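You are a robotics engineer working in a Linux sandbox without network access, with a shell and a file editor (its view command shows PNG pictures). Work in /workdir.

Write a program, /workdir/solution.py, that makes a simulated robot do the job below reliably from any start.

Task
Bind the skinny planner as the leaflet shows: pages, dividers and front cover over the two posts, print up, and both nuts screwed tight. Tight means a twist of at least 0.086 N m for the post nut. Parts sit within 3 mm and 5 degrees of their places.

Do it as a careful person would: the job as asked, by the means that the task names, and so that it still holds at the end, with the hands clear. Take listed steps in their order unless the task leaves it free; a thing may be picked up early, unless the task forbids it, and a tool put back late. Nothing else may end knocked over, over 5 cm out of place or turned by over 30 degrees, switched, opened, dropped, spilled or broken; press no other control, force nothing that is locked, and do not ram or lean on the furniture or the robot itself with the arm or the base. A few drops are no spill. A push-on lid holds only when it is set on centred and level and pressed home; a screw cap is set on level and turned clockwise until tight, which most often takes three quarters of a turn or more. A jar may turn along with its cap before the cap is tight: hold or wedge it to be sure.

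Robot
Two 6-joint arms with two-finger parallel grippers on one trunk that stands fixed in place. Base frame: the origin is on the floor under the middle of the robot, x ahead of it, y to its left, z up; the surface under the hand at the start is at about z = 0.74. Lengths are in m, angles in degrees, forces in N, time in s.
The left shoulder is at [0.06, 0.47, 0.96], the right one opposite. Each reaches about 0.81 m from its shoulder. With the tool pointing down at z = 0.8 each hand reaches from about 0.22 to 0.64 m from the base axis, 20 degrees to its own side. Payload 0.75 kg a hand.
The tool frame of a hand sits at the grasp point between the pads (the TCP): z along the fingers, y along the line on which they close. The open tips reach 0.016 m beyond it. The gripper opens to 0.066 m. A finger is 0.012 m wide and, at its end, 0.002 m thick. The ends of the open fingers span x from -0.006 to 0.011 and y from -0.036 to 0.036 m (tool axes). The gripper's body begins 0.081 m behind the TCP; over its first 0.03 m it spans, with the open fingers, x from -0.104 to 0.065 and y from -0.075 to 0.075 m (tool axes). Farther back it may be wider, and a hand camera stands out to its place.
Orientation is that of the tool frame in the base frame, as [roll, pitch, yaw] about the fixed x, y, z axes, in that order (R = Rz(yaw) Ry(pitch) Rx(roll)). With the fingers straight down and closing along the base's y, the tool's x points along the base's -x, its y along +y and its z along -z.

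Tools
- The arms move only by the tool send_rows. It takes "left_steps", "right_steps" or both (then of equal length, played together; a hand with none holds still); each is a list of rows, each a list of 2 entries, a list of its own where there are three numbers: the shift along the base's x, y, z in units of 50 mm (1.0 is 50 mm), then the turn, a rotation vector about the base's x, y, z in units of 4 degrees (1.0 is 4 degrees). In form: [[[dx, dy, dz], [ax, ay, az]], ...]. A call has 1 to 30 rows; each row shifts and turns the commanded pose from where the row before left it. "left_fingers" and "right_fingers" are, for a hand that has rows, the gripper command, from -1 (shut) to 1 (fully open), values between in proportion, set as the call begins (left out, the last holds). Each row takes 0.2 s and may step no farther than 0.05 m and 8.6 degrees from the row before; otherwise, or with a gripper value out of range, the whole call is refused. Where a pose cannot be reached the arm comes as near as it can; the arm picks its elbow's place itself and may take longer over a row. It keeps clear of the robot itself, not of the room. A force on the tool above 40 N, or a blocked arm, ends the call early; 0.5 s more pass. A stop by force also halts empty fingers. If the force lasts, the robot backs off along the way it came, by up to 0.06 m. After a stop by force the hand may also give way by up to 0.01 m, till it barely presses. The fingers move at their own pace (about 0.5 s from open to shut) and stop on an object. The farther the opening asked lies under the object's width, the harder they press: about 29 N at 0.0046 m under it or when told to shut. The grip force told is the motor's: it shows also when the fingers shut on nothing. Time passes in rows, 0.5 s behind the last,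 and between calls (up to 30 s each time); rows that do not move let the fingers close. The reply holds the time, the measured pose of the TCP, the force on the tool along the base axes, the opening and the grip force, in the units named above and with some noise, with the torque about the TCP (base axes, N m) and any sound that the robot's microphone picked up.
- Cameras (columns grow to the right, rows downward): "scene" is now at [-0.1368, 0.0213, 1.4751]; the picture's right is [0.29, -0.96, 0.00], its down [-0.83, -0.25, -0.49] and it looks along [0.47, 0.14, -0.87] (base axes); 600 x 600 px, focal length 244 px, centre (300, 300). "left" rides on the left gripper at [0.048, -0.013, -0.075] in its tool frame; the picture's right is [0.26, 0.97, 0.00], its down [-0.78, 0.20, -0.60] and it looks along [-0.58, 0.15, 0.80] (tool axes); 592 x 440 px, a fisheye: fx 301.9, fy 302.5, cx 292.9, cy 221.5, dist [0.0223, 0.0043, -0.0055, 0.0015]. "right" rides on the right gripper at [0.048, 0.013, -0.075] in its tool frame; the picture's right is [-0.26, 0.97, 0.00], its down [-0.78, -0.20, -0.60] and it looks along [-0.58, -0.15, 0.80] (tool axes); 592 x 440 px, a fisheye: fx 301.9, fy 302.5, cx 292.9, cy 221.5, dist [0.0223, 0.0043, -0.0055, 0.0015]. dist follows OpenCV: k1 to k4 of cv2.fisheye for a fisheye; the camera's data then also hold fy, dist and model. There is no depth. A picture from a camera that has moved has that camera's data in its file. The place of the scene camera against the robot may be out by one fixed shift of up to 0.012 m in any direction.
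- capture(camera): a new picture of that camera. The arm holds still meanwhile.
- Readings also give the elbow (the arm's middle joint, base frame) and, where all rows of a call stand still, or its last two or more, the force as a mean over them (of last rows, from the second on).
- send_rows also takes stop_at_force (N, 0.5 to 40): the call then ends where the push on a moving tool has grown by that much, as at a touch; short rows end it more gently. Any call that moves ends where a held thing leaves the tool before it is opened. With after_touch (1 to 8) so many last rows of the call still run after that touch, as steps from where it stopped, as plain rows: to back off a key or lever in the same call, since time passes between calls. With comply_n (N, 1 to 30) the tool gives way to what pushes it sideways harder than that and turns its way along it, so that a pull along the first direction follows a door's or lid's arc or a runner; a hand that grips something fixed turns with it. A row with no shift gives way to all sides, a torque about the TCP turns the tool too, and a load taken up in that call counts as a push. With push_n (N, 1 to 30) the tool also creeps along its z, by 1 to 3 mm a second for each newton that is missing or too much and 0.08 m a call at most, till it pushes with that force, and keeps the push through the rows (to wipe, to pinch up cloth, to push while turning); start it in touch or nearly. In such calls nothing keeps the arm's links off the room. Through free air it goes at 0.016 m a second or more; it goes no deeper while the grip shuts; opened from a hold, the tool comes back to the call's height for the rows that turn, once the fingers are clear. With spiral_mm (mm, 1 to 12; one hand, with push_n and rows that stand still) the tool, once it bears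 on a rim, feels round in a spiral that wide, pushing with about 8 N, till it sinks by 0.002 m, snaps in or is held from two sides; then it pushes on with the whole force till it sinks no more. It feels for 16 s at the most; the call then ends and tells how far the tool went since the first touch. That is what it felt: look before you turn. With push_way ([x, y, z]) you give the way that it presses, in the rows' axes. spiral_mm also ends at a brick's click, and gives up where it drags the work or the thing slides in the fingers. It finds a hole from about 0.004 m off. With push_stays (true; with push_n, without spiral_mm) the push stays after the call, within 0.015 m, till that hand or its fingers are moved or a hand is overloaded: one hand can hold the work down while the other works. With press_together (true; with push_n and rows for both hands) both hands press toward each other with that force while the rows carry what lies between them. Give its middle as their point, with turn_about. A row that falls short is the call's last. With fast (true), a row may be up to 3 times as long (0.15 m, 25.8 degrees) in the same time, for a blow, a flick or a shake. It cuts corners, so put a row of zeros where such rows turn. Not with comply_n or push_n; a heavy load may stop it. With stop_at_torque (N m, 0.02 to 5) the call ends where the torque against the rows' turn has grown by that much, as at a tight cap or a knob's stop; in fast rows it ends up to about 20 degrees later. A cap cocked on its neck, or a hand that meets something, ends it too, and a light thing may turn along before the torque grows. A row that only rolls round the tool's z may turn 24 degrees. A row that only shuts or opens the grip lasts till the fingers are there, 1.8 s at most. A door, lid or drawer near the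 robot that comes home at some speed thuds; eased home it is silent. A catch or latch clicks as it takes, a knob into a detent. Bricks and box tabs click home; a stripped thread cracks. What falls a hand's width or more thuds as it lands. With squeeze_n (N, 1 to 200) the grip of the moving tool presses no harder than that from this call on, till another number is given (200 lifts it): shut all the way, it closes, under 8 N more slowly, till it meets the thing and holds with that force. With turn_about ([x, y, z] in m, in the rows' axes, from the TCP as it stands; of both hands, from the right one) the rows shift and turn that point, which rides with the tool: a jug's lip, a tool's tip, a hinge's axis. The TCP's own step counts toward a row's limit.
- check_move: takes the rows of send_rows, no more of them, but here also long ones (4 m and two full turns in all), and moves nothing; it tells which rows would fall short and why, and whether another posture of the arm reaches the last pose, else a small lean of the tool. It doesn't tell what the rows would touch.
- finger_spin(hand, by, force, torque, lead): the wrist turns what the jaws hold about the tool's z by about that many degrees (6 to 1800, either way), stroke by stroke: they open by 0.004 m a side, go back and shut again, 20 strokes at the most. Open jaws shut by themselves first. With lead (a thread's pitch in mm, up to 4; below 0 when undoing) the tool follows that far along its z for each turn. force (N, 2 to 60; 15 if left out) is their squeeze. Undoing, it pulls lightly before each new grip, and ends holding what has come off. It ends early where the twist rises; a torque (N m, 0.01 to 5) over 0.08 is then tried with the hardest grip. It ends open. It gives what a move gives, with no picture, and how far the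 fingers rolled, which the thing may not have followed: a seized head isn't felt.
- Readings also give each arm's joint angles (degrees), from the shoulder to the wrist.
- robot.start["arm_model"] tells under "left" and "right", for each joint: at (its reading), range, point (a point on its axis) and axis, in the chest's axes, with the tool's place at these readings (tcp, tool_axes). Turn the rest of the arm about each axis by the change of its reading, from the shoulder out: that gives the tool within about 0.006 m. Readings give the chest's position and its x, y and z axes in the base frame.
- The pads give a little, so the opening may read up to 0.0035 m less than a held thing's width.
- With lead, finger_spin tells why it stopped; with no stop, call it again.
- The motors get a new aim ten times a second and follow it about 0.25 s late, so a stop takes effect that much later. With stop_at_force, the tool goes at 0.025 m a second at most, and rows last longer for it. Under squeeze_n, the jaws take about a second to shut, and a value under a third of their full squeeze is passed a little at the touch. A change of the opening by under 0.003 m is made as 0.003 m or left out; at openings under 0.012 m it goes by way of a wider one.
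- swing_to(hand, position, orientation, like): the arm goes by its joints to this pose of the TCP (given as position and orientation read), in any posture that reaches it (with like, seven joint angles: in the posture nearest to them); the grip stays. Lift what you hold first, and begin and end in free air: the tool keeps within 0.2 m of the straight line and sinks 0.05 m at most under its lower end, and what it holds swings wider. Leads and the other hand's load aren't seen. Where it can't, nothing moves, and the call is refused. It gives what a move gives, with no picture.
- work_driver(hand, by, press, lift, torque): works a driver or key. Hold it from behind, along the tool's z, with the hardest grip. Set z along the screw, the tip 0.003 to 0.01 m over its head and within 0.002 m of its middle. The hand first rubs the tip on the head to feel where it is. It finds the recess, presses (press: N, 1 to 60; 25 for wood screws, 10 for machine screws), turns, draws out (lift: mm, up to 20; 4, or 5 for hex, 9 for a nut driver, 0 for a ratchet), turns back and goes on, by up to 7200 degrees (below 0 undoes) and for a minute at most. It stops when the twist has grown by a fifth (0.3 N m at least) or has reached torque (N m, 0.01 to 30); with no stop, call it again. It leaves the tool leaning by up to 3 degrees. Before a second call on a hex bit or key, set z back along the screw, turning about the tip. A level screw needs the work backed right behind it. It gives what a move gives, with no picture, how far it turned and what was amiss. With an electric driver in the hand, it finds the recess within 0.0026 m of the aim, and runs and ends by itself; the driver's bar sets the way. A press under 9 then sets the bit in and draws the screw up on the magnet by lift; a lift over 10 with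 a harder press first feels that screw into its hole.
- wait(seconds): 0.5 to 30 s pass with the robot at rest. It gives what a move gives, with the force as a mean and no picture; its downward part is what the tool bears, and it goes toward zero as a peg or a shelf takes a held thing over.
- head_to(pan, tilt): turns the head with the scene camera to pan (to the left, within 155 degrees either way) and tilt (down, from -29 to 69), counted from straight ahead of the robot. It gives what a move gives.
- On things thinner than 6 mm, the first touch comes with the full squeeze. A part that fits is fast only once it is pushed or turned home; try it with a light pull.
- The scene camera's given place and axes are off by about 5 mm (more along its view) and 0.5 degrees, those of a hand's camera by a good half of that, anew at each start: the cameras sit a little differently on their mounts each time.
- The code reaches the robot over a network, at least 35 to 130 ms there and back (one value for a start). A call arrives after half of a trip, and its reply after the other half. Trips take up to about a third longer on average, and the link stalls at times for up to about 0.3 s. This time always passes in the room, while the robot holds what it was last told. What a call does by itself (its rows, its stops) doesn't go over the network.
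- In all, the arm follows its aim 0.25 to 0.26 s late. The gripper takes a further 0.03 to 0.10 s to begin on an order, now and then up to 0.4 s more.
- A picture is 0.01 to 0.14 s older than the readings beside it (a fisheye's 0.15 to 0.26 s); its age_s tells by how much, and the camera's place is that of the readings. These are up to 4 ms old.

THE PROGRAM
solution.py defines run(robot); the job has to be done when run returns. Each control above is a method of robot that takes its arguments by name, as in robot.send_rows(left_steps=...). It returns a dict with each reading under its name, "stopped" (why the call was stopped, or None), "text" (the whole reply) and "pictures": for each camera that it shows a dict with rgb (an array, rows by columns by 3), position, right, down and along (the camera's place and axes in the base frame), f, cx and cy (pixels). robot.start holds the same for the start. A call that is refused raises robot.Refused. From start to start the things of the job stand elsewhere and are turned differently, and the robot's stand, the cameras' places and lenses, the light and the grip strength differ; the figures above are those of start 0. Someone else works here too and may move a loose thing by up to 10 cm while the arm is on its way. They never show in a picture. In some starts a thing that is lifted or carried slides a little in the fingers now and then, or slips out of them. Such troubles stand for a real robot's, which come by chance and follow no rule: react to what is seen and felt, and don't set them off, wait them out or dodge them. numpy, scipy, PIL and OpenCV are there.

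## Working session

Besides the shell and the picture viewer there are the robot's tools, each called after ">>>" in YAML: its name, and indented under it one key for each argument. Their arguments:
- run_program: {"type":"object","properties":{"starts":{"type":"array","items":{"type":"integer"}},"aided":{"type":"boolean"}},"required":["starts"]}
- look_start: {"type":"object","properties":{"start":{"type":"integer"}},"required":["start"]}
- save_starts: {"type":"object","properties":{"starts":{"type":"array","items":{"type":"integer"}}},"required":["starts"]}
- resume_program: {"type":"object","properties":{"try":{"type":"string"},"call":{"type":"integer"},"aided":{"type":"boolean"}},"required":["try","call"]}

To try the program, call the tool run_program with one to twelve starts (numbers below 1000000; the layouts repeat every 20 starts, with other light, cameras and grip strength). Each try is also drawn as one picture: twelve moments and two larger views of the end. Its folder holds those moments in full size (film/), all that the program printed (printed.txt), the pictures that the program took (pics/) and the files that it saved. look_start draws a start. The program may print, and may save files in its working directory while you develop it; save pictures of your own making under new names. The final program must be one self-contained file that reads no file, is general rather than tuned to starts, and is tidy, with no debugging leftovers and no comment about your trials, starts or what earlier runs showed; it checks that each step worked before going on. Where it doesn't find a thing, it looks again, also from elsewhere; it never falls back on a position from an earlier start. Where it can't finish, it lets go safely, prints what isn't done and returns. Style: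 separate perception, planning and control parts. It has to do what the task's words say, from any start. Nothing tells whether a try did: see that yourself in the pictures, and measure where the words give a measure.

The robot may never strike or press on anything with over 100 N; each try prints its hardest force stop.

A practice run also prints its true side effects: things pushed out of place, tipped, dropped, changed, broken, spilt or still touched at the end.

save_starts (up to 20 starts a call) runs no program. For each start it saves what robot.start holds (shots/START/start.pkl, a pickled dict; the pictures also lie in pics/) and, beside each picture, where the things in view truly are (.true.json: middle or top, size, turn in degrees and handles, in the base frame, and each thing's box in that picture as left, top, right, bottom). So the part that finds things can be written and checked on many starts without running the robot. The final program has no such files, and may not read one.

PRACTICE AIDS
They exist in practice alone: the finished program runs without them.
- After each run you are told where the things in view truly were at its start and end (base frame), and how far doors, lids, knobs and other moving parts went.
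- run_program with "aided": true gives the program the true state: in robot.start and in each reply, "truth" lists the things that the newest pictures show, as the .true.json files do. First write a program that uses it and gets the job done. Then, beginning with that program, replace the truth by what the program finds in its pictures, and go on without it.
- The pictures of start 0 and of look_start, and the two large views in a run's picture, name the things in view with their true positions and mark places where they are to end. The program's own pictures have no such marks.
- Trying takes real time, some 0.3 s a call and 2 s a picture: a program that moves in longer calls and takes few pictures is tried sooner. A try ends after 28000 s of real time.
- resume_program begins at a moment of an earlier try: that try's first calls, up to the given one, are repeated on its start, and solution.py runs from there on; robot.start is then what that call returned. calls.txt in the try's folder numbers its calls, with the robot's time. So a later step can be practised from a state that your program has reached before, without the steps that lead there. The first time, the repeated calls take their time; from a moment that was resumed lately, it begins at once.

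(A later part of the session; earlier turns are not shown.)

```bash
cd /workdir; cat src/f_model.py src/h_arm.py; cat dev/build.py
```

```text
# ======================================================================================
# Planning: the arm's geometry
# ======================================================================================

class Chain:
    """An arm's six joints as the robot reads them, in the base frame."""

    def __init__(self, model, chest):
        self.real = real = [k for k, (low, high) in enumerate(model["range"]) if high > low]
        self.rest = np.radians(model["at"])[real]
        self.limits = np.radians(model["range"])[real]
        self.axes = unit(np.array(model["axis"])[real]) @ chest[:3, :3].T
        self.points = carry(chest, np.array(model["point"])[real])
        self.tool = chest @ pose(nearest_rotation(np.array(model["tool_axes"]).T), model["tcp"])

    def forward(self, angles):
        """The tool's pose, and how it shifts and turns with each joint."""
        link, axes, points = np.eye(4), [], []
        for axis, point, rotation in zip(self.axes, self.points, turn(self.axes * (angles - self.rest)[:, None])):
            axes.append(link[:3, :3] @ axis)
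            points.append(carry(link, point))
            link = link @ pose(rotation, point - rotation @ point)
        tool = link @ self.tool
        return tool, np.hstack([np.cross(axes, tool[:3, 3] - points), axes]).T


def solve_angles(forward, goal, near):
    """Joint angles close to `near` that bring the tool to the goal, and whether they do."""
    angles = np.array(near, float)
    for _ in range(30):
        tool, slope = forward(angles)
        miss = difference(goal, tool)
        if np.abs(miss).max() < 1e-6:
            break
        step = np.linalg.solve(slope.T @ slope + 1e-6 * np.eye(6), slope.T @ miss)
        angles += step * min(1, 0.3 / np.abs(step).max())
    return angles, np.abs(miss).max() < 1e-4


@dataclass
class Landmark:
    """A level thing that stood still while it was seen, once or more, as (angles, fit)."""
    place: np.ndarray
    height: float
    height_spread: float
    sightings: list = field(default_factory=list)


class ArmModel:
    """Where a hand and its camera truly are, learnt from the landmarks that the camera sees.

    The unknowns are each joint's offset, how far it sags under its lever, and the camera's mount.
    """
    SPREAD = np.r_[np.array([0.3, 1.5, 1.5, 3, 3, 5]) * DEG, [1.5 * DEG] * 6, [0.3 * MM] * 3, [0.25 * DEG] * 3]
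    POSTURE = np.array([32, 92, 0, 55]) * DEG
    SIGHTING_SPREAD = np.array([0.2 * MM, 0.2 * MM, 0.3 * MM, 0.3 * DEG, 0.2 * DEG, 0.1 * DEG])

    def __init__(self, chain, mount):
        self.chain = chain
        self.mount = mount
        self.errors = np.zeros(len(self.SPREAD))
        self.landmarks = []

    def levers(self, angles):
        return self.chain.forward(angles)[1][2]

    def forward(self, angles):
        return self.chain.forward(angles + self.errors[:6] + self.errors[6:12] * self.levers(angles))

    def tool(self, angles):
        return self.forward(angles)[0]

    def camera_in_tool(self):
        return self.mount @ nudge(self.errors[12:])

    def camera(self, angles):
        return self.tool(angles) @ self.camera_in_tool()

    def reach(self, goal):
        """The elbow-up joint angles for a true pose of the tool, or None."""
        chain = self.chain
        shoulder = chain.points[0]
        bearings = [np.arctan2(*(place[:3, 3] - shoulder)[1::-1]) for place in (goal, chain.tool)]
        seed = np.r_[chain.rest[0] + chain.axes[0, 2] * wrapped(bearings[0] - bearings[1]), self.POSTURE, 0]
        tool, slope = self.forward(seed)
        seed[5] = slope[5, 5] * wrapped(yaw_of(goal) - yaw_of(tool))
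        angles, reached = solve_angles(self.forward, goal, seed)
        angles = wrapped(angles)
        return angles if reached and self.leeway(angles) > 0 else None

    def leeway(self, angles):
        """How far the tightest joint is from its stop, a straight elbow or a straight wrist."""
        low, high = self.chain.limits.T
        return min((angles - low).min(), (high - angles).min(), (angles[2] - 16 * DEG) / 2, angles[4] - 4 * DEG)

    def learn(self, landmark, angles, fit):
        """Adds a sighting, then adjusts the arm's errors and the landmarks' places together."""
        if not landmark.sightings:
            self.landmarks.append(landmark)
        landmark.sightings.append((angles, fit))
        for _ in range(3):
            self.adjust()

    def adjust(self):
        count = len(self.errors)
        size = count + 4 * len(self.landmarks)
        normal, pull = np.zeros((size, size)), np.zeros(size)
        normal[:count, :count] = np.diag(self.SPREAD ** -2.0)
        pull[:count] = -self.errors / self.SPREAD ** 2
        for first, landmark in zip(range(count, size, 4), self.landmarks):
            normal[first + 2, first + 2] += landmark.height_spread ** -2
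            pull[first + 2] += (landmark.height - landmark.place[2, 3]) / landmark.height_spread ** 2
            unknowns = np.r_[:count, first:first + 4]
            for angles, fit in landmark.sightings:
                miss, slope = self.sighting_miss(landmark.place, angles, fit)
                weight = np.linalg.inv(np.linalg.inv(fit.information + np.eye(6))
                                       + np.diag(self.SIGHTING_SPREAD ** 2))
                weight /= 1 + (miss @ weight @ miss) / 30 * (len(self.landmarks) > 1)
                normal[np.ix_(unknowns, unknowns)] += slope.T @ weight @ slope
                pull[unknowns] -= slope.T @ weight @ miss
        step = np.linalg.solve(normal, pull)
        self.errors += step[:count]
        for change, landmark in zip(step[count:].reshape(-1, 4), self.landmarks):
            landmark.place = flat_pose(*(np.r_[landmark.place[:3, 3], yaw_of(landmark.place)] + change))

    def sighting_miss(self, place, angles, fit):
        """How far a landmark lies from where it was seen, and how that changes with each unknown."""
        tool, joints = self.forward(angles)
        camera = tool @ self.camera_in_tool()
        back = place[:3, :3].T

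        def felt_at_landmark(motions, centre):
            shifts = motions[:3] + np.cross(motions[3:].T, place[:3, 3] - centre).T
            return np.vstack([back @ shifts, back @ motions[3:]])

        joints = felt_at_landmark(joints, tool[:3, 3])
        mount = felt_at_landmark(np.kron(np.eye(2), camera[:3, :3]), camera[:3, 3])
        own = felt_at_landmark(np.eye(6)[:, [0, 1, 2, 5]], place[:3, 3])
        slope = np.hstack([-joints, -joints * self.levers(angles), -mount, own])
        return as_vector(inverse(camera @ fit.pose) @ place), slope


def straight_path(model, start, end, pace):
    """Joint angles that take the tool along a straight line, by at most `pace` or 7 degrees a step."""
    ends = [model.tool(angles)[:3, 3] for angles in (start, end)]
    count = int(max(np.linalg.norm(ends[1] - ends[0]) / pace, np.abs(end - start).max() / (7 * DEG))) + 1
    while True:
        path = []
        for share in np.arange(1, count + 1) / count:
            between = start + share * (end - start)
            goal = pose(model.tool(between)[:3, :3], ends[0] + share * (ends[1] - ends[0]))
            angles, reached = solve_angles(model.forward, goal, between)
            path.append(angles if reached and model.leeway(angles) > 0 else between)
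        tools = [model.tool(angles) for angles in [start, *path]]
        if count > 90 or all(np.linalg.norm(difference(b, a)[3:]) < 6.5 * DEG for a, b in zip(tools, tools[1:])):
            return path
        count += 1 + count // 5
# ======================================================================================
# Control: one arm
# ======================================================================================

class Setback(Exception):
    """A step didn't work out as planned."""


class Arm:
    """Moves one hand to true poses and takes pictures with its camera.

    A joint trails its aim by its friction, so each aim leads the wanted angle by that much.
    """
    FRICTION = np.array([0.3, 0.8, 0.55, 0.3, 0.35, 0.45]) * DEG
    RUN_UP = np.array([1.5, 1.5, 1.5, 1.5, -1.5, 1.5]) * DEG

    def __init__(self, robot, hand):
        self.robot, self.hand = robot, hand
        start = robot.start
        chest = pose(nearest_rotation(np.array(start["chest axes"]).T), start["chest position"])
        self.chain = Chain(start["arm_model"][hand], chest)
        self.read(start)
        self.told_mount = inverse(self.chain.forward(self.angles)[0]) @ Picture(start["pictures"][hand]).pose
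        self.model = ArmModel(self.chain, self.told_mount)
        self.aim = self.angles.copy()

    @property
    def tool(self):
        return self.model.tool(self.angles)

    def read(self, reply):
        reading = pose(Rotation.from_euler("xyz", reply[self.hand + "_orientation"], degrees=True).as_matrix(),
                       reply[self.hand + "_position"])
        joints = np.radians(reply[self.hand + "_joint angles"])[self.chain.real]
        self.angles = solve_angles(self.chain.forward, reading, joints)[0]
        self.opening = reply[self.hand + "_grip_width"]
        self.reply = reply

    def look(self):
        """A picture taken at rest, with the camera's true pose and the fingers masked."""
        for _ in range(4):
            picture = Picture(self.robot.capture(camera=self.hand)["pictures"][self.hand])
            reading = picture.pose @ inverse(self.told_mount)
            crept = np.linalg.norm(difference(reading, self.chain.forward(self.angles)[0])[:3])
            self.angles = solve_angles(self.chain.forward, reading, self.angles)[0]
            if crept < 0.35 * MM:
                break
        picture.pose = self.model.camera(self.angles)
        hide_fingers(picture, self.model.camera_in_tool(), self.opening)
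        return picture

    def rows(self, aims):
        poses = [self.chain.forward(aim)[0] for aim in [self.aim, *aims]]
        steps = [difference(to, start) for start, to in zip(poses, poses[1:])]
        return [[(step[:3] / (50 * MM)).tolist(), (step[3:] / (4 * DEG)).tolist()] for step in steps]

    def send(self, aims, **options):
        """Plays the joint aims, one to a row; tells whether they ran to their end."""
        for first in range(0, len(aims), 30):
            batch = aims[first:first + 30]
            self.read(self.robot.send_rows(**{self.hand + "_steps": self.rows(batch)}, **options))
            self.aim = batch[-1]
            if self.reply["stopped"] or "out of reach" in self.reply["text"]:
                self.aim = self.angles.copy()
                return False
        return True

    def follow(self, path, rest=0, trust=1.0, **options):
        """Takes the joints along a path. `trust` is how far the aim is then corrected by the readings."""
        lead = np.clip(self.aim - self.angles, -self.FRICTION, self.FRICTION)
        aims = []
        for start, to in zip([self.angles, *path], path):
            lead = np.clip(lead + 4 * (to - start), -self.FRICTION, self.FRICTION)
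            aims.append(to + lead)
        arrived = self.send(aims + aims[-1:] * rest, **options)
        if arrived:
            self.aim = self.aim + trust * (self.angles - path[-1])
        return arrived

    def move(self, *goals, pace=30 * MM, rest=0, trust=1.0, **options):
        """Goes in straight lines through the goals, by at most `pace` a row."""
        path = [self.angles]
        for goal in goals:
            angles = self.model.reach(goal)
            if angles is None:
                raise Setback(f"the {self.hand} arm can't reach {np.round(goal[:3, 3], 3)}")
            path += straight_path(self.model, path[-1], angles, pace)
        return self.follow(path[1:], rest, trust, **options)

    def run_up(self, angles, trust):
        """Comes to the angles from above with all joints moving, which lands them most alike."""
        shares = (1, 1, 0.5, 0.25, 0.12, 0.05, 0)
        return self.follow([angles - share * self.RUN_UP for share in shares], 3, trust)

    def grip(self, opening, squeeze=None):
        options = {self.hand + "_fingers": float(np.clip(2 * opening / FULL_OPENING - 1, -1, 1))}
        if squeeze:
            options["squeeze_n"] = squeeze
        self.send([self.aim] * 3, **options)
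import sys,glob
s='\n\n'.join(open(f).read().strip('\n')+'\n' for f in sorted(glob.glob('/workdir/src/*.py')))
for f in sys.argv[1:]: s+='\n\n'+open(f).read()
open('/workdir/solution.py','w').write(s); compile(s,'solution.py','exec'); print(len(s.splitlines()),'lines')
```

```bash
cd /workdir; cat dev/lab.py; cat dev/x4.py; cat dev/load.py
```

```text
import pickle,time
np.set_printoptions(precision=2,suppress=True,linewidth=200)
NAMES={'back cover':'back cover','note pages':'note page block','teal divider':'teal tab divider','week pages':'week page block','orange divider':'orange tab divider','month pages':'month page block','front cover':'striped front cover'}
U=np.r_[[1e3]*3,[1/DEG]*3]
def show(T): return '%s %s'%(np.round(T[:3,3]*1e3,1),np.round(Rotation.from_matrix(T[:3,:3]).as_euler('xyz',degrees=True),2))
def truth_place(reply,part):
    t=[t for t in reply['truth'] if t['name']==NAMES[part.name]][0]
    return flat_pose(*t['centre'][:2],t['foot_top_z'][0]+part.thickness,(t['yaw']+90)*DEG)
DOWN=pose(np.diag([-1.,1,-1]))
def at_z(T,z):
    T=T.copy(); T[2,3]=z; return T
def travel(arm,goal,z=.83,**k):
    T=arm.tool; z=max(z,goal[2,3])
    arm.move(*([at_z(T,z)] if T[2,3]<z-.01 else []),at_z(goal,z),goal,**k)
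def report(arm,goal,tag=''):
    r=arm.reply
    print('%-10s t=%.1f'%(tag,r['time']),'err',difference(arm.tool,goal)*U,'F',r[arm.hand+'_wrist_force'],'w',arm.opening,r[arm.hand+'_gripper_force'],r['stopped'] or '',[l for l in r['text'].split('\n') if not l.startswith(('left','right','chest','head','time','truth'))])
def sight(arm,pic,part,guess,wide=True):
    cands=[guess]
    if wide:
        x,y=guess[:2,3]
        cands+=[p for _,p in search(pic,pic.pose,part,guess[2,3],(x-.1,x+.1,y-.1,y+.1),.002,yaw_of(guess)+np.arange(-8,9,4)*DEG,count=1)]
    fits=[fit_edges(pic,part.edges,inverse(pic.pose)@c,[5*MM]*3+[2*DEG]*3,(12,8,5,3,2,2)) for c in cands]
    f=max(fits,key=lambda f:f.support); print('   sight',part.name,'%.2f %.2f'%(f.support,f.visible),show(pic.pose@f.pose))
    return f
def calibrate(arm,part,guess):
    lm=Landmark(guess,guess[2,3],.5*MM)
    for k,(dx,dy,z) in enumerate([(-.03,-.03,.82),(.02,.03,.80),(0,0,.79)]):
        travel(arm,at_z(lm.place@shift(dx,dy)@DOWN,z),z=.80,rest=3)
        pic=arm.look()
        if k==0:
            arm.model.mount,s=fit_mount(pic,arm.model.mount,arm.opening); print('mount',show(arm.model.mount),s); pic.pose=arm.model.camera(arm.angles)
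        f=sight(arm,pic,part,lm.place); arm.model.learn(lm,arm.angles,f); print('   errors',arm.model.errors[:6]/DEG,show(lm.place))
    return lm
def observe(arm,part,guess,hs=.5*MM,wide=True):
    travel(arm,guess@shift(0,0,.04)@DOWN,rest=3)
    f=sight(arm,arm.look(),part,guess,wide)
    lm=Landmark(levelled(arm.model.camera(arm.angles)@f.pose),guess[2,3],hs); arm.model.learn(lm,arm.angles,f)
    return lm
def held(arm,part,grip):
    pic=arm.look(); C=arm.model.camera_in_tool()
    f=max([fit_edges(pic,part.edges,inverse(C)@shift(dx,0,0)@inverse(grip),[3*MM]*3+[2*DEG]*3,(12,8,5,3,2,2)) for dx in (0,.003,-.003)],key=lambda f:f.support)
    g=inverse(C@f.pose); print('   held','%.2f %.2f'%(f.support,f.visible),show(g@DOWN)); return g
def pick(arm,part,place,below=2*MM,squeeze=15):
    grip=shift(0,0,TIP_DEPTH-part.thickness-below)@DOWN
    arm.move(place@shift(0,0,.012)@grip,pace=.008); report(arm,place@shift(0,0,.012)@grip,'above')
    arm.move(place@grip,pace=.003,rest=1); report(arm,place@grip,'down')
    grip=inverse(place)@arm.tool
    arm.grip(0,squeeze); report(arm,place@grip,'shut')
    arm.move(at_z(arm.tool,arm.tool[2,3]+.03),pace=.01,rest=2)
    return held(arm,part,grip)
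def insert(arm,part,grip,base,top,off=(0,0),tol=.45*MM):
    """base: posts' frame at post top; top: z of the stack's top"""
    at=base@shift(off[0],off[1],part.thickness)
    q=arm.model.reach(at@grip); dz=arm.model.forward(q)[1][2,1]
    hover=lambda h:q+np.eye(6)[1]*h/dz
    def miss():
        a=arm.angles.copy(); a[1]+=((at@grip)[2,3]-arm.tool[2,3])/dz
        return (carry(arm.model.tool(a)@inverse(grip),POSTS)-carry(at,POSTS))
    travel(arm,at@shift(0,0,.025)@grip)
    for k in range(10):
        arm.run_up(hover(7*MM if k==0 else 3*MM),1 if k<2 else .5)
        m=miss(); h=(arm.tool[2,3]-(at@grip)[2,3])
        print('   settle',k,m[:,:2].ravel()*1e3,'h %.1f'%(h*1e3),(arm.angles-hover(7*MM if k==0 else 3*MM))/DEG)
        if np.linalg.norm(m[:,:2],axis=1).max()<tol and h>.7*MM: break
    a0=arm.angles.copy()
    arm.follow([a0+np.eye(6)[1]*(-(h+5*MM)*s)/dz for s in np.linspace(.2,1,5)],2,0)
    report(arm,at@grip,'pushed'); print('   joints moved',(arm.angles-a0)/DEG)
    g2=held(arm,part,grip)
    end=at_z(at,top+part.thickness)@grip
    arm.move(end,pace=.003,rest=2,trust=0); report(arm,end,'bottom')
    g2=held(arm,part,grip)
    arm.grip(FULL_OPENING)
    arm.move(at_z(arm.tool,.80),pace=.008,rest=3)
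def post_edges(eye,R=2.55,r=1.6,ch=1.8):
    edges=[]
    for post in POSTS:
        away=(post-eye)[:2]/eye[2]; bearing=np.arctan2(away[1],away[0])
        for a in bearing+np.linspace(-80,80,13)*DEG:
            out=np.array([np.cos(a),np.sin(a),0])
            rad,z=max([(R,-ch),(r,0)],key=lambda c:c[0]+c[1]*(away@out[:2]))
            edges.append([*(post+(out*rad+[0,0,z])*MM),-out[1],out[0],0,*out,0,0])
        for a in bearing+np.array([-90,90])*DEG:
            out=np.array([np.cos(a),np.sin(a),0])
            edges+=[[*(post+(out*R+[0,0,z])*MM),0,0,1,*out,0,0] for z in np.linspace(-ch,-7,6)]
    return np.array(edges)
def posts(arm,part,guess):
    travel(arm,guess@shift(0,0,.04)@DOWN,z=.80,rest=3); pic=arm.look()
    f=sight(arm,pic,part,guess,False)
    lm=Landmark(levelled(pic.pose@f.pose),guess[2,3],.5*MM); arm.model.learn(lm,arm.angles,f)
    cam=arm.model.camera(arm.angles); W=levelled(cam@f.pose); W[2,3]+=.775-guess[2,3]
    T=inverse(cam)@W; E=post_edges(inverse(T)[:3,3])
    g=max([fit_edges(pic,E,T@shift(dx,dy),[1*MM,1*MM,.05*MM,1e-4,1e-4,1*DEG],(3,2,2)) for dx,dy in [(0,0),(.0006,0),(-.0006,0),(0,.0006),(0,-.0006)]],key=lambda f:f.support)
    print('   posts %.2f'%g.support,(carry(inverse(T)@g.pose,POSTS)-POSTS)[:,:2].ravel()*1e3,show(cam@g.pose))
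    return levelled(cam@g.pose)
NUT=Part('nut',10*MM,[],np.vstack([circle_edges(0,0,7.5,0,36),circle_edges(0,0,2.75,-1,14)]))
def nut_sight(pic,guess,r=.02,zs=.5*MM):
    x,y,z=guess[:3,3]; im,sh=top_view(pic,pic.pose,z,(x-r,x+r,y-r,y+r),.0005)
    b=np.log((np.maximum(im[...,0],0)+10)/(np.maximum(im[...,2],0)+10))*sh
    g=np.hypot(*np.meshgrid(np.arange(-24,25),np.arange(-24,25)))*.5
    ring=((g<7)&(g>3)).astype(np.float32); out=((g>8)&(g<12)|(g<2.3)).astype(np.float32)
    s=cv2.filter2D(b.astype(np.float32),-1,ring/ring.sum()-out/out.sum()); i,j=np.unravel_index(s.argmax(),s.shape)
    G=flat_pose(x-r+i*.0005,y-r+j*.0005,z,yaw_of(guess))
    f=fit_edges(pic,NUT.edges,inverse(pic.pose)@G,[2*MM,2*MM,zs,1e-3,1e-3,1e-4],(4,3,2,2))
    print('   nut %.2f %.2f %.2f'%(s.max(),f.support,f.visible),show(G),show(pic.pose@f.pose)); return pic.pose@f.pose
def pick_nut(arm,guess,yaw=0):
    for h in (.05,.035):
        travel(arm,flat_pose(*guess[:3,3],yaw)@shift(0,0,h)@DOWN,z=.80,rest=3)
        guess=levelled(nut_sight(arm.look(),guess))
    place=flat_pose(*guess[:2,3],.756,yaw); grip=shift(.003,0,TIP_DEPTH-.008)@DOWN
    arm.grip(.035)
    arm.move(place@shift(0,0,.012)@grip,pace=.008); report(arm,place@shift(0,0,.012)@grip,'above')
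    arm.move(place@grip,pace=.003,rest=1); report(arm,place@grip,'down')
    arm.grip(0,15); report(arm,place@grip,'shut'); grip=inverse(place)@arm.tool; grip[1,3]=0
    arm.move(at_z(arm.tool,.81),pace=.01,rest=3)
    pic=arm.look(); W=nut_sight(pic,arm.tool@inverse(grip),.006,1*MM)
    g=inverse(pose((arm.tool@inverse(grip))[:3,:3],W[:3,3]))@arm.tool; print('   grip',show(grip@DOWN),show(g@DOWN)); return g
def set_on(arm,at,grip,pts,depth,tol=.45*MM):
    q=arm.model.reach(at@grip); dz=arm.model.forward(q)[1][2,1]
    hover=lambda h:q+np.eye(6)[1]*h/dz
    def miss():
        a=arm.angles.copy(); a[1]+=((at@grip)[2,3]-arm.tool[2,3])/dz
        return (carry(arm.model.tool(a)@inverse(grip),pts)-carry(at,pts))
    travel(arm,at@shift(0,0,.025)@grip,z=.82)
    for k in range(14):
        arm.run_up(hover(7*MM if k==0 else 3*MM),[1,.6,.4][min(k,2)])
        m=miss(); h=(arm.tool[2,3]-(at@grip)[2,3])
        print('   settle',k,m[:,:2].ravel()*1e3,'h %.1f'%(h*1e3),(arm.angles-hover(7*MM if k==0 else 3*MM))/DEG)
        if np.linalg.norm(m[:,:2],axis=1).max()<tol and h>.7*MM: break
    a0=arm.angles.copy()
    arm.follow([a0+np.eye(6)[1]*(-(h+depth)*s)/dz for s in np.linspace(.2,1,5)],2,0)
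    report(arm,at@grip,'pushed'); print('   joints moved',(arm.angles-a0)/DEG)
import json
NUT_OUT=circle_edges(0,0,7.5,0,60,wall=10*MM)
def precise(arm,goal,tol=.6*MM,ztol=1*MM):
    q=arm.model.reach(goal)
    for k in range(10):
        arm.run_up(q,[1,.6,.4][min(k,2)]); e=difference(arm.tool,goal); print('   precise',k,e*U)
        if np.linalg.norm(e[:2])<tol and abs(e[2])<ztol: break
def held_nut(arm,grip):
    pic=arm.look(); C=arm.model.camera_in_tool()
    f=fit_edges(pic,NUT_OUT,inverse(C)@inverse(grip),[1*MM,.3*MM,1*MM,1e-3,2*DEG,1e-4],(6,4,3,2,2))
    g=inverse(C@f.pose); print('   held nut %.2f %.2f'%(f.support,f.visible),show(grip@DOWN),show(g@DOWN)); return g
def tell(arm,ref,tag):
    report(arm,ref,tag); print('      torque',arm.reply['left_wrist_torque'],'j6 %.1f lag %.2f'%(arm.angles[5]/DEG,(arm.aim-arm.angles)[5]/DEG))
    r=arm.robot.capture(camera='left'); print('      ',[(t['name'],t['centre'],t['yaw'],t['tilt']) for t in r.get('truth',[]) if ('nut' in t['name'] and t['centre'][1]>.1) or 'back' in t['name']])
def run(robot):
    st=pickle.load(open('/workdir/shots/8/start.pkl','rb'))
    st['truth']=json.load(open('/workdir/shots/8/pics/000_scene.true.json'))['things']
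    robot.start=st
    L=Arm(robot,'left'); r=robot.wait(seconds=.5); L.read(r); L.aim=L.angles.copy()
    L.model.errors,L.model.mount,_,P,_,_=pickle.load(open('/workdir/runs/009_start8/state.pkl','rb'))
    place=flat_pose(.2596,.4018,.756,0); grip=shift(0,0,TIP_DEPTH-.0075)@DOWN
    L.grip(.04); travel(L,place@shift(0,0,.02)@grip,z=.80)
    precise(L,place@grip); grip=inverse(place)@L.tool
    L.grip(0,20); report(L,place@grip,'shut'); grip[1,3]=0
    L.move(at_z(L.tool,.80),pace=.01)
    at=P@shift(*POSTS[0])@shift(0,0,.010); at=flat_pose(*at[:3,3],90*DEG)
    travel(L,at@shift(0,.07,.012)@grip,z=.80,rest=3); grip=held_nut(L,grip)
    set_on(L,at,grip,np.array([[0,0,-.010]]),4*MM,tol=.35*MM); tell(L,at@grip,'set')
    pickle.dump((L.aim,grip,at),open('state.pkl','wb'))
    for k in range(3):
        aim=L.aim.copy()
        L.send([aim-np.eye(6)[5]*15*DEG*s for s in (1,2,3,4,5,6,6,6)]); tell(L,at@grip,'turn')
    L.grip(.03); tell(L,at@grip,'open')
import json,glob,pickle,sys,os
for _f in sorted(glob.glob('/workdir/src/*.py')): exec(compile(open(_f).read(),_f,'exec'))
from scipy.optimize import least_squares
np.set_printoptions(precision=2,suppress=True,linewidth=200)
def load(p):
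    d=json.load(open(p.replace('.png','.json'))); d['rgb']=cv2.imread(p)[:,:,::-1].copy(); return Picture(d)
def toolT(r,h): return pose(Rotation.from_euler('xyz',r[h+'_orientation'],degrees=True).as_matrix(),r[h+'_position'])
def show(T): return '%s %s'%(np.round(T[:3,3]*1e3,1),np.round(Rotation.from_matrix(T[:3,:3]).as_euler('xyz',degrees=True),2))
def overlay(pic,T,M,im=None,k=2,col=(255,0,0)):
    if im is None: im=cv2.resize(pic.image.clip(0,255).astype(np.uint8),None,fx=k,fy=k,interpolation=cv2.INTER_CUBIC)
    for u in pic.project(carry(T,edge_points(M,T))): cv2.circle(im,tuple(np.round((u+.5)*k-.5).astype(int)),0,col,2)
    return im
def tile(ims,cols,out='/workdir/m.png'):
    h=max(i.shape[0] for i in ims); w=max(i.shape[1] for i in ims)
    W=np.zeros((h*((len(ims)+cols-1)//cols),w*cols,3),np.uint8)
    for k,i in enumerate(ims): W[(k//cols)*h:(k//cols)*h+i.shape[0],(k%cols)*w:(k%cols)*w+i.shape[1]]=i.clip(0,255)
    cv2.imwrite(out,W[:,:,::-1])
def rect(pic,T,xr,yr,res,z=0):
    X,Y=np.meshgrid(np.arange(xr[0],xr[1],res),np.arange(yr[1],yr[0],-res))
    return pic.sample(pic.project(carry(T,np.stack([X,Y,np.full_like(X,z)],-1)))).clip(0,255).astype(np.uint8)
```

View /workdir/start0/pics/000_scene.png

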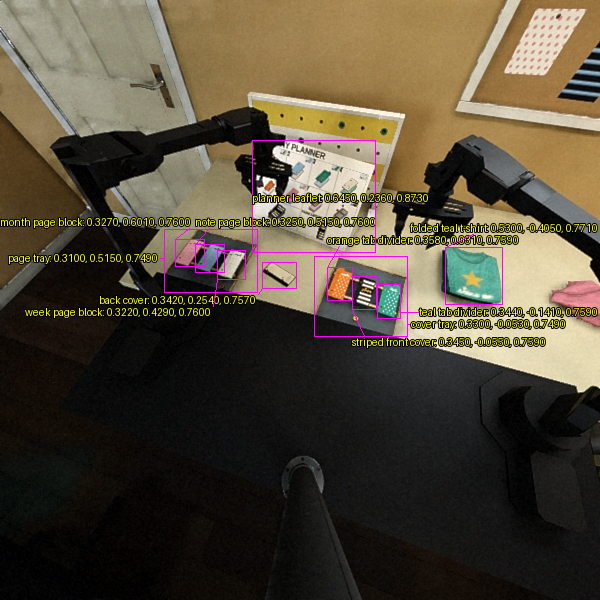

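```bash
cd /workdir; cat runs/010_start8/printed.txt; ls runs/010_start8 runs/010_start8/pics; tail -40 runs/010_start8/calls.txt; cat layouts.txt | head -50
```

```text
   precise 0 [ 0.82 -1.14 -0.42 -0.22 -0.36  0.72]
   precise 1 [ 0.55  0.01  0.07 -0.06  0.04  0.23]
shut       t=236.9 err [-2.06  0.55 -0.52  0.23  0.48  0.1 ] F [-0.2, 2.1, 1.6] w 0.0139 20.8  []
   held nut 0.16 0.62 [0.6 0.  8.6] [-0.06  0.04  0.23] [0.2 0.  8.4] [-0.06  0.19  0.23]
   settle 0 [-0.21 -1.25] h 6.6 [ 0.09 -0.08  0.26  0.29 -0.59  0.21]
   settle 1 [0.7  0.59] h 3.9 [ 0.03 -0.15 -0.   -0.47 -0.04  0.26]
   settle 2 [1.04 0.34] h 2.9 [-0.07  0.01  0.01 -0.22 -0.18 -0.15]
   settle 3 [-1.99 -0.02] h 3.2 [ 0.17 -0.14  0.18  0.14  0.11  0.1 ]
   settle 4 [ 0.06 -0.18] h 2.4 [ 0.11 -0.    0.19 -0.21 -0.36  0.11]
pushed     t=260.1 err [-1.19 -0.37 -0.09  0.17 -0.18  0.13] F [-1.9, 3.6, 9.3] w 0.0139 20.5  []
   joints moved [ 0.23  0.46 -0.01 -0.2   0.23  0.69]
set        t=260.1 err [-1.19 -0.37 -0.09  0.17 -0.18  0.13] F [-1.9, 3.6, 9.3] w 0.0139 20.5  []
      torque [-0.17, -0.07, -0.06] j6 124.0 lag -0.30
       [('back cover', [0.342, 0.259, 0.757], -73.0, 0), ('post nut', [0.3, 0.269, 0.78], -76.0, 0)]
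turn       t=262.4 err [ -1.14   1.92  -0.28  -1.07   0.93 -89.28] F [-3.4, 2.7, 8.8] w 0.0139 20.9  []
      torque [-0.14, -0.19, 0.17] j6 32.0 lag 1.66
       [('back cover', [0.341, 0.259, 0.757], -73.0, 0), ('post nut', [0.299, 0.271, 0.779], -165.0, 2)]
turn       t=264.8 err [  -0.47    3.65   -1.22   -2.77    1.83 -179.16] F [-2.8, 4.8, 7.8] w 0.0139 21.3  []
      torque [-0.05, -0.17, 0.05] j6 -56.3 lag -0.05
       [('back cover', [0.34, 0.259, 0.757], -73.0, 0), ('post nut', [0.3, 0.274, 0.779], 107.0, 5)]
turn       t=267.1 err [ 2.18  0.67 -1.56  1.54 -0.74 90.78] F [5.7, -2.6, 4.3] w 0.0139 20.7  []
      torque [0.0, -0.08, 0.06] j6 -144.2 lag -2.14
       [('back cover', [0.337, 0.258, 0.757], -74.0, 0), ('post nut', [0.304, 0.271, 0.779], 17.0, 7)]
open       t=268.6 err [-2.81  1.7  -3.69  2.17 -0.61 90.36] F [2.1, -1.1, 1.3] w 0.0297 0.1  []
      torque [0.03, 0.0, 0.17] j6 -144.3 lag -2.02
       [('back cover', [0.337, 0.258, 0.757], -74.0, 0), ('post nut', [0.305, 0.272, 0.776], 16.0, 31)]
runs/010_start8:
calls.txt
film
film.png
pics
printed.txt
solution.py
state.pkl

runs/010_start8/pics:
183_left.json
183_left.png
194_left.json
194_left.png
195_left.json
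195_left.png
204_left.json
204_left.png
206_left.json
206_left.png
208_left.json
208_left.png
210_left.json
210_left.png
212_left.json
212_left.png
138 206.8 s send_rows
139 209.4 s send_rows
140 212.0 s send_rows
141 214.6 s send_rows
142 216.6 s send_rows
143 216.7 s capture
144 216.8 s capture
145 218.5 s send_rows
146 218.6 s capture
147 218.7 s capture
148 221.0 s send_rows
149 222.2 s send_rows
150 223.8 s send_rows
151 224.0 s capture
152 225.1 s wait
153 227.4 s send_rows
154 229.4 s send_rows
155 232.1 s send_rows
156 234.7 s send_rows
157 236.9 s send_rows
158 238.3 s send_rows
159 243.2 s send_rows
160 243.3 s capture
161 243.4 s capture
162 245.0 s send_rows
163 247.6 s send_rows
164 250.2 s send_rows
165 252.9 s send_rows
166 255.5 s send_rows
167 258.1 s send_rows
168 260.1 s send_rows
169 260.2 s capture
170 262.4 s send_rows
171 262.5 s capture
172 264.8 s send_rows
173 264.9 s capture
174 267.1 s send_rows
175 267.2 s capture
176 268.6 s send_rows
177 268.7 s capture
== 0 [0.4291, 0.3023, 0.9967] [0.3349, -0.1109, 1.0422] [16.9, 60.8] [-0.1368  0.0213  1.4751] 244.0 [0.0, 0.0001, 0.9601] [0.06, 0.47, 0.0]
     month page block [0.327, 0.601, 0.76] [0.056, 0.117, 0.005] -92.0
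     note page block [0.325, 0.515, 0.76] [0.056, 0.117, 0.005] -92.0
     page tray [0.31, 0.515, 0.749] [0.26, 0.28, 0.018] -92.0
     week page block [0.322, 0.429, 0.76] [0.056, 0.117, 0.005] -92.0
     post nut [0.227, 0.422, 0.751] [0.015, 0.015, 0.01] -62.0
     back cover [0.342, 0.254, 0.757] [0.056, 0.117, 0.035] -20.0
     planner leaflet [0.645, 0.236, 0.873] [0.42, 0.193, 0.265] -100.0
     orange tab divider [0.358, 0.031, 0.759] [0.056, 0.128, 0.003] -95.0
     post nut [0.241, -0.046, 0.751] [0.015, 0.015, 0.01] 85.0
     cover tray [0.33, -0.053, 0.749] [0.26, 0.28, 0.018] -95.0
     striped front cover [0.345, -0.055, 0.759] [0.056, 0.117, 0.003] -95.0
     teal tab divider [0.344, -0.141, 0.759] [0.056, 0.128, 0.003] -95.0
     folded teal t-shirt [0.53, -0.405, 0.771] [0.189, 0.229, 0.021] -89.0
== 1 [0.4208, 0.2562, 0.9832] [0.3341, -0.1127, 1.0268] [23.8, 47.4] [-0.1249  0.0363  1.4942] 237.1 [-0.0, 0.0002, 0.96] [0.06, 0.47, 0.0]
     month page block [0.398, 0.657, 0.76] [0.056, 0.117, 0.005] -97.0
     page tray [0.372, 0.573, 0.749] [0.26, 0.28, 0.018] -97.0
     note page block [0.387, 0.571, 0.76] [0.056, 0.117, 0.005] -97.0
     post nut [0.286, 0.523, 0.751] [0.015, 0.015, 0.01] -22.0
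     week page block [0.377, 0.486, 0.76] [0.056, 0.117, 0.005] -97.0
     planner leaflet [0.686, 0.274, 0.873] [0.42, 0.193, 0.265] -82.0
     back cover [0.439, 0.24, 0.757] [0.056, 0.117, 0.035] 125.0
     orange tab divider [0.376, 0.049, 0.759] [0.056, 0.128, 0.003] -87.0
     post nut [0.287, -0.033, 0.751] [0.015, 0.015, 0.01] 138.0
     striped front cover [0.375, -0.037, 0.759] [0.056, 0.117, 0.003] -87.0
     cover tray [0.36, -0.038, 0.749] [0.26, 0.28, 0.018] -87.0
     teal tab divider [0.385, -0.123, 0.759] [0.056, 0.128, 0.003] -87.0
     folded teal t-shirt [0.59, -0.351, 0.75] [0.189, 0.229, 0.021] -91.0
     folded teal t-shirt [0.58, -0.355, 0.771] [0.189, 0.229, 0.021] -89.0
== 2 [0.325, 0.1392, 1.0289] [0.3257, -0.1359, 1.0332] [18.3, 57.4] [-0.133   0.0245  1.4796] 252.9 [-0.0002, -0.0, 0.9601] [0.06, 0.47, 0.0]
     month page block [0.323, 0.573, 0.76] [0.056, 0.117, 0.005] -88.0
     note page block [0.326, 0.487, 0.76] [0.056, 0.117, 0.005] -88.0
     page tray [0.311, 0.486, 0.749] [0.26, 0.28, 0.018] -88.0
     post nut [0.241, 0.453, 0.751] [0.015, 0.015, 0.01] 52.0
     week page block [0.329, 0.401, 0.76] [0.056, 0.117, 0.005] -88.0
     planner leaflet [0.634, 0.226, 0.873] [0.42, 0.193, 0.265] -85.0
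     back cover [0.419, 0.195, 0.757] [0.056, 0.117, 0.035] -165.0
     orange tab divider [0.371, 0.026, 0.759] [0.056, 0.128, 0.003] -93.0
     post nut [0.255, -0.053, 0.751] [0.015, 0.015, 0.01] 87.0
     cover tray [0.345, -0.058, 0.749] [0.26, 0.28, 0.018] -93.0
     striped front cover [0.36, -0.059, 0.759] [0.056, 0.117, 0.003] -93.0
     teal tab divider [0.361, -0.145, 0.759] [0.056, 0.128, 0.003] -93.0
     folded teal t-shirt [0.54, -0.401, 0.75] [0.189, 0.229, 0.021] -91.0
     folded teal t-shirt [0.53, -0.405, 0.771] [0.189, 0.229, 0.021] -89.0
== 3 [0.3191, 0.1538, 1.0572] [0.3166, -0.157, 1.0458] [12.6, 48.1] [-0.1201  0.0195  1.4932] 247.4 [0.0, 0.0, 0.9601] [0.06, 0.47, 0.0]
     month page block [0.39, 0.576, 0.76] [0.056, 0.117, 0.005] -91.0
     note page block [0.388, 0.49, 0.76] [0.056, 0.117, 0.005] -91.0
     post nut [0.294, 0.419, 0.751] [0.015, 0.015, 0.01] 158.0
     week page block [0.387, 0.404, 0.76] [0.056, 0.117, 0.005] -91.0
     back cover [0.391, 0.192, 0.757] [0.056, 0.117, 0.035] -122.0
```

```bash
cd /workdir; cat dev/mont.py; python dev/mont.py 010_start8 2 1.3 195 204 206 212; cat runs/009_start8/printed.txt | tail -50; cat runs/010_start8/pics/204_left.json
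```

```text
import sys,glob
from PIL import Image, ImageDraw
def mont(files,out='m.png',cols=3,scale=1.0,crop=None):
    ims=[Image.open(f).convert('RGB') for f in files]
    if crop: ims=[i.crop(crop) for i in ims]
    w,h=max(i.width for i in ims),max(i.height for i in ims); w=int(w*scale);h=int(h*scale)
    W=Image.new('RGB',(cols*w,((len(ims)+cols-1)//cols)*h))
    for k,(i,f) in enumerate(zip(ims,files)):
        i=i.resize((int(i.width*scale),int(i.height*scale)),Image.LANCZOS); ImageDraw.Draw(i).text((3,3),f.split('/')[-1],fill=(255,255,0))
        W.paste(i,((k%cols)*w,(k//cols)*h))
    W.save(out)
if __name__=='__main__':
    d=sys.argv[1]; cols=int(sys.argv[2]); sc=float(sys.argv[3])
    fs=[glob.glob(f'{d}/pics/{int(n):03d}_*.png')[0] for n in sys.argv[4:]]
    mont(fs,'/workdir/m.png',cols,sc)
right_grip_width: 0.066
right_gripper_force: 0.0
right_joint angles: [25.6, -14.8, 0.0, 125.6, 1.1, 68.2, 25.3]
right_elbow: [0.0431, -0.4781, 1.265]
chest position: [0.0001, -0.0002, 0.9601]
chest axes: [[1.0, 0.0, 0.0], [0.0, 1.0, 0.0], [0.0, 0.0, 1.0]]
head pan, tilt: [16.3, 60.1]
fingers rolled: 24.0
strokes: 2
stopped: the twist at the wrist rose to the torque asked for
spun       t=350.2 err [ -1.3   -2.7  -10.06   2.71  -2.23 174.67] F [2.2, -1.4, 1.6] w 0.0233 0.0 the twist at the wrist rose to the torque asked for ['fingers rolled: 24.0', 'strokes: 2', 'stopped: the twist at the wrist rose to the torque asked for']
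[{'name': 'back cover', 'centre': [0.344, 0.26, 0.757], 'size': [0.056, 0.117, 0.035], 'yaw': -75.0, 'tilt': 0, 'foot_top_z': [0.74, 0.775]}, {'name': 'post nut', 'centre': [0.291, 0.26, 0.771], 'size': [0.015, 0.015, 0.01], 'yaw': 125.0, 'tilt': 90, 'foot_top_z': [0.761, 0.782]}, {'name': 'post nut', 'centre': [0.246, -0.003, 0.751], 'size': [0.015, 0.015, 0.01], 'yaw': 86.0, 'tilt': 0, 'foot_top_z': [0.746, 0.756]}]
time: 399.6
left_position: [0.2932, 0.2577, 0.7683]
left_orientation: [179.1, 3.3, -34.6]
left_wrist_force: [-1.9, 0.9, 1.8]
left_mean force: [-2.65, 1.63, 2.26]
left_wrist_torque: [0.01, -0.14, 0.04]
left_grip_width: 0.0
left_gripper_force: 23.6
left_joint angles: [41.5, 20.9, 0.0, 126.1, 2.2, 36.1, -175.0]
left_elbow: [0.1819, 0.362, 1.2191]
right_position: [0.2976, -0.3522, 0.9593]
right_orientation: [178.6, 0.6, 179.9]
right_wrist_force: [0.0, -0.5, -0.5]
right_mean force: [-0.14, -0.04, 0.06]
right_wrist_torque: [-0.03, 0.0, -0.03]
right_grip_width: 0.066
right_gripper_force: 0.0
right_joint angles: [25.6, -14.8, 0.0, 125.6, 1.1, 68.2, 25.2]
right_elbow: [0.0431, -0.4781, 1.265]
chest position: [0.0001, -0.0002, 0.9601]
chest axes: [[1.0, 0.0, 0.0], [0.0, 1.0, 0.0], [0.0, 0.0, 1.0]]
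head pan, tilt: [16.3, 60.1]
fingers rolled: 0.0
strokes: 0
stopped: the grip shut on nothing
spun       t=399.6 err [ -3.66  -5.88 -23.52   3.24  -2.12 129.75] F [-1.9, 0.9, 1.8] w 0.0 23.6 the grip shut on nothing ['fingers rolled: 0.0', 'strokes: 0', 'stopped: the grip shut on nothing']
[{'name': 'back cover', 'centre': [0.365, 0.247, 0.757], 'size': [0.056, 0.117, 0.035], 'yaw': -69.0, 'tilt': 0, 'foot_top_z': [0.74, 0.775]}, {'name': 'post nut', 'centre': [0.315, 0.234, 0.772], 'size': [0.015, 0.015, 0.01], 'yaw': 114.0, 'tilt': 90, 'foot_top_z': [0.763, 0.78]}, {'name': 'post nut', 'centre': [0.246, -0.003, 0.751], 'size': [0.015, 0.015, 0.01], 'yaw': 86.0, 'tilt': 0, 'foot_top_z': [0.746, 0.756]}]
Traceback (most recent call last):
  File "solution.py", line 834, in run
    L.grip(.04); L.move(at_z(L.tool,.81),pace=.008,rest=3); L.look()
                 ~~~~~~^^^^^^^^^^^^^^^^^^^^^^^^^^^^^^^^^^^
  File "solution.py", line 655, in move
    raise Setback(f"the {self.hand} arm can't reach {np.round(goal[:3, 3], 3)}")
<run_path>.Setback: the left arm can't reach [0.3  0.26 0.81]
{"position": [0.313, 0.2228, 0.8677], "right": [-0.9748, -0.2209, 0.0302], "down": [-0.1621, 0.7956, 0.5838], "along": [-0.1529, 0.5642, -0.8114], "f": 301.9, "cx": 292.9, "cy": 221.5, "fy": 302.5, "dist": [0.0223, 0.0043, -0.0055, 0.0015], "model": "fisheye", "age_s": 0.216}Traceback (most recent call last):
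  File "/workdir/dev/mont.py", line 14, in <module>
    fs=[glob.glob(f'{d}/pics/{int(n):03d}_*.png')[0] for n in sys.argv[4:]]
        ~~~~~~~~~~~~~~~~~~~~~~~~~~~~~~~~~~~~~~~~~^^^
IndexError: list index out of range
```

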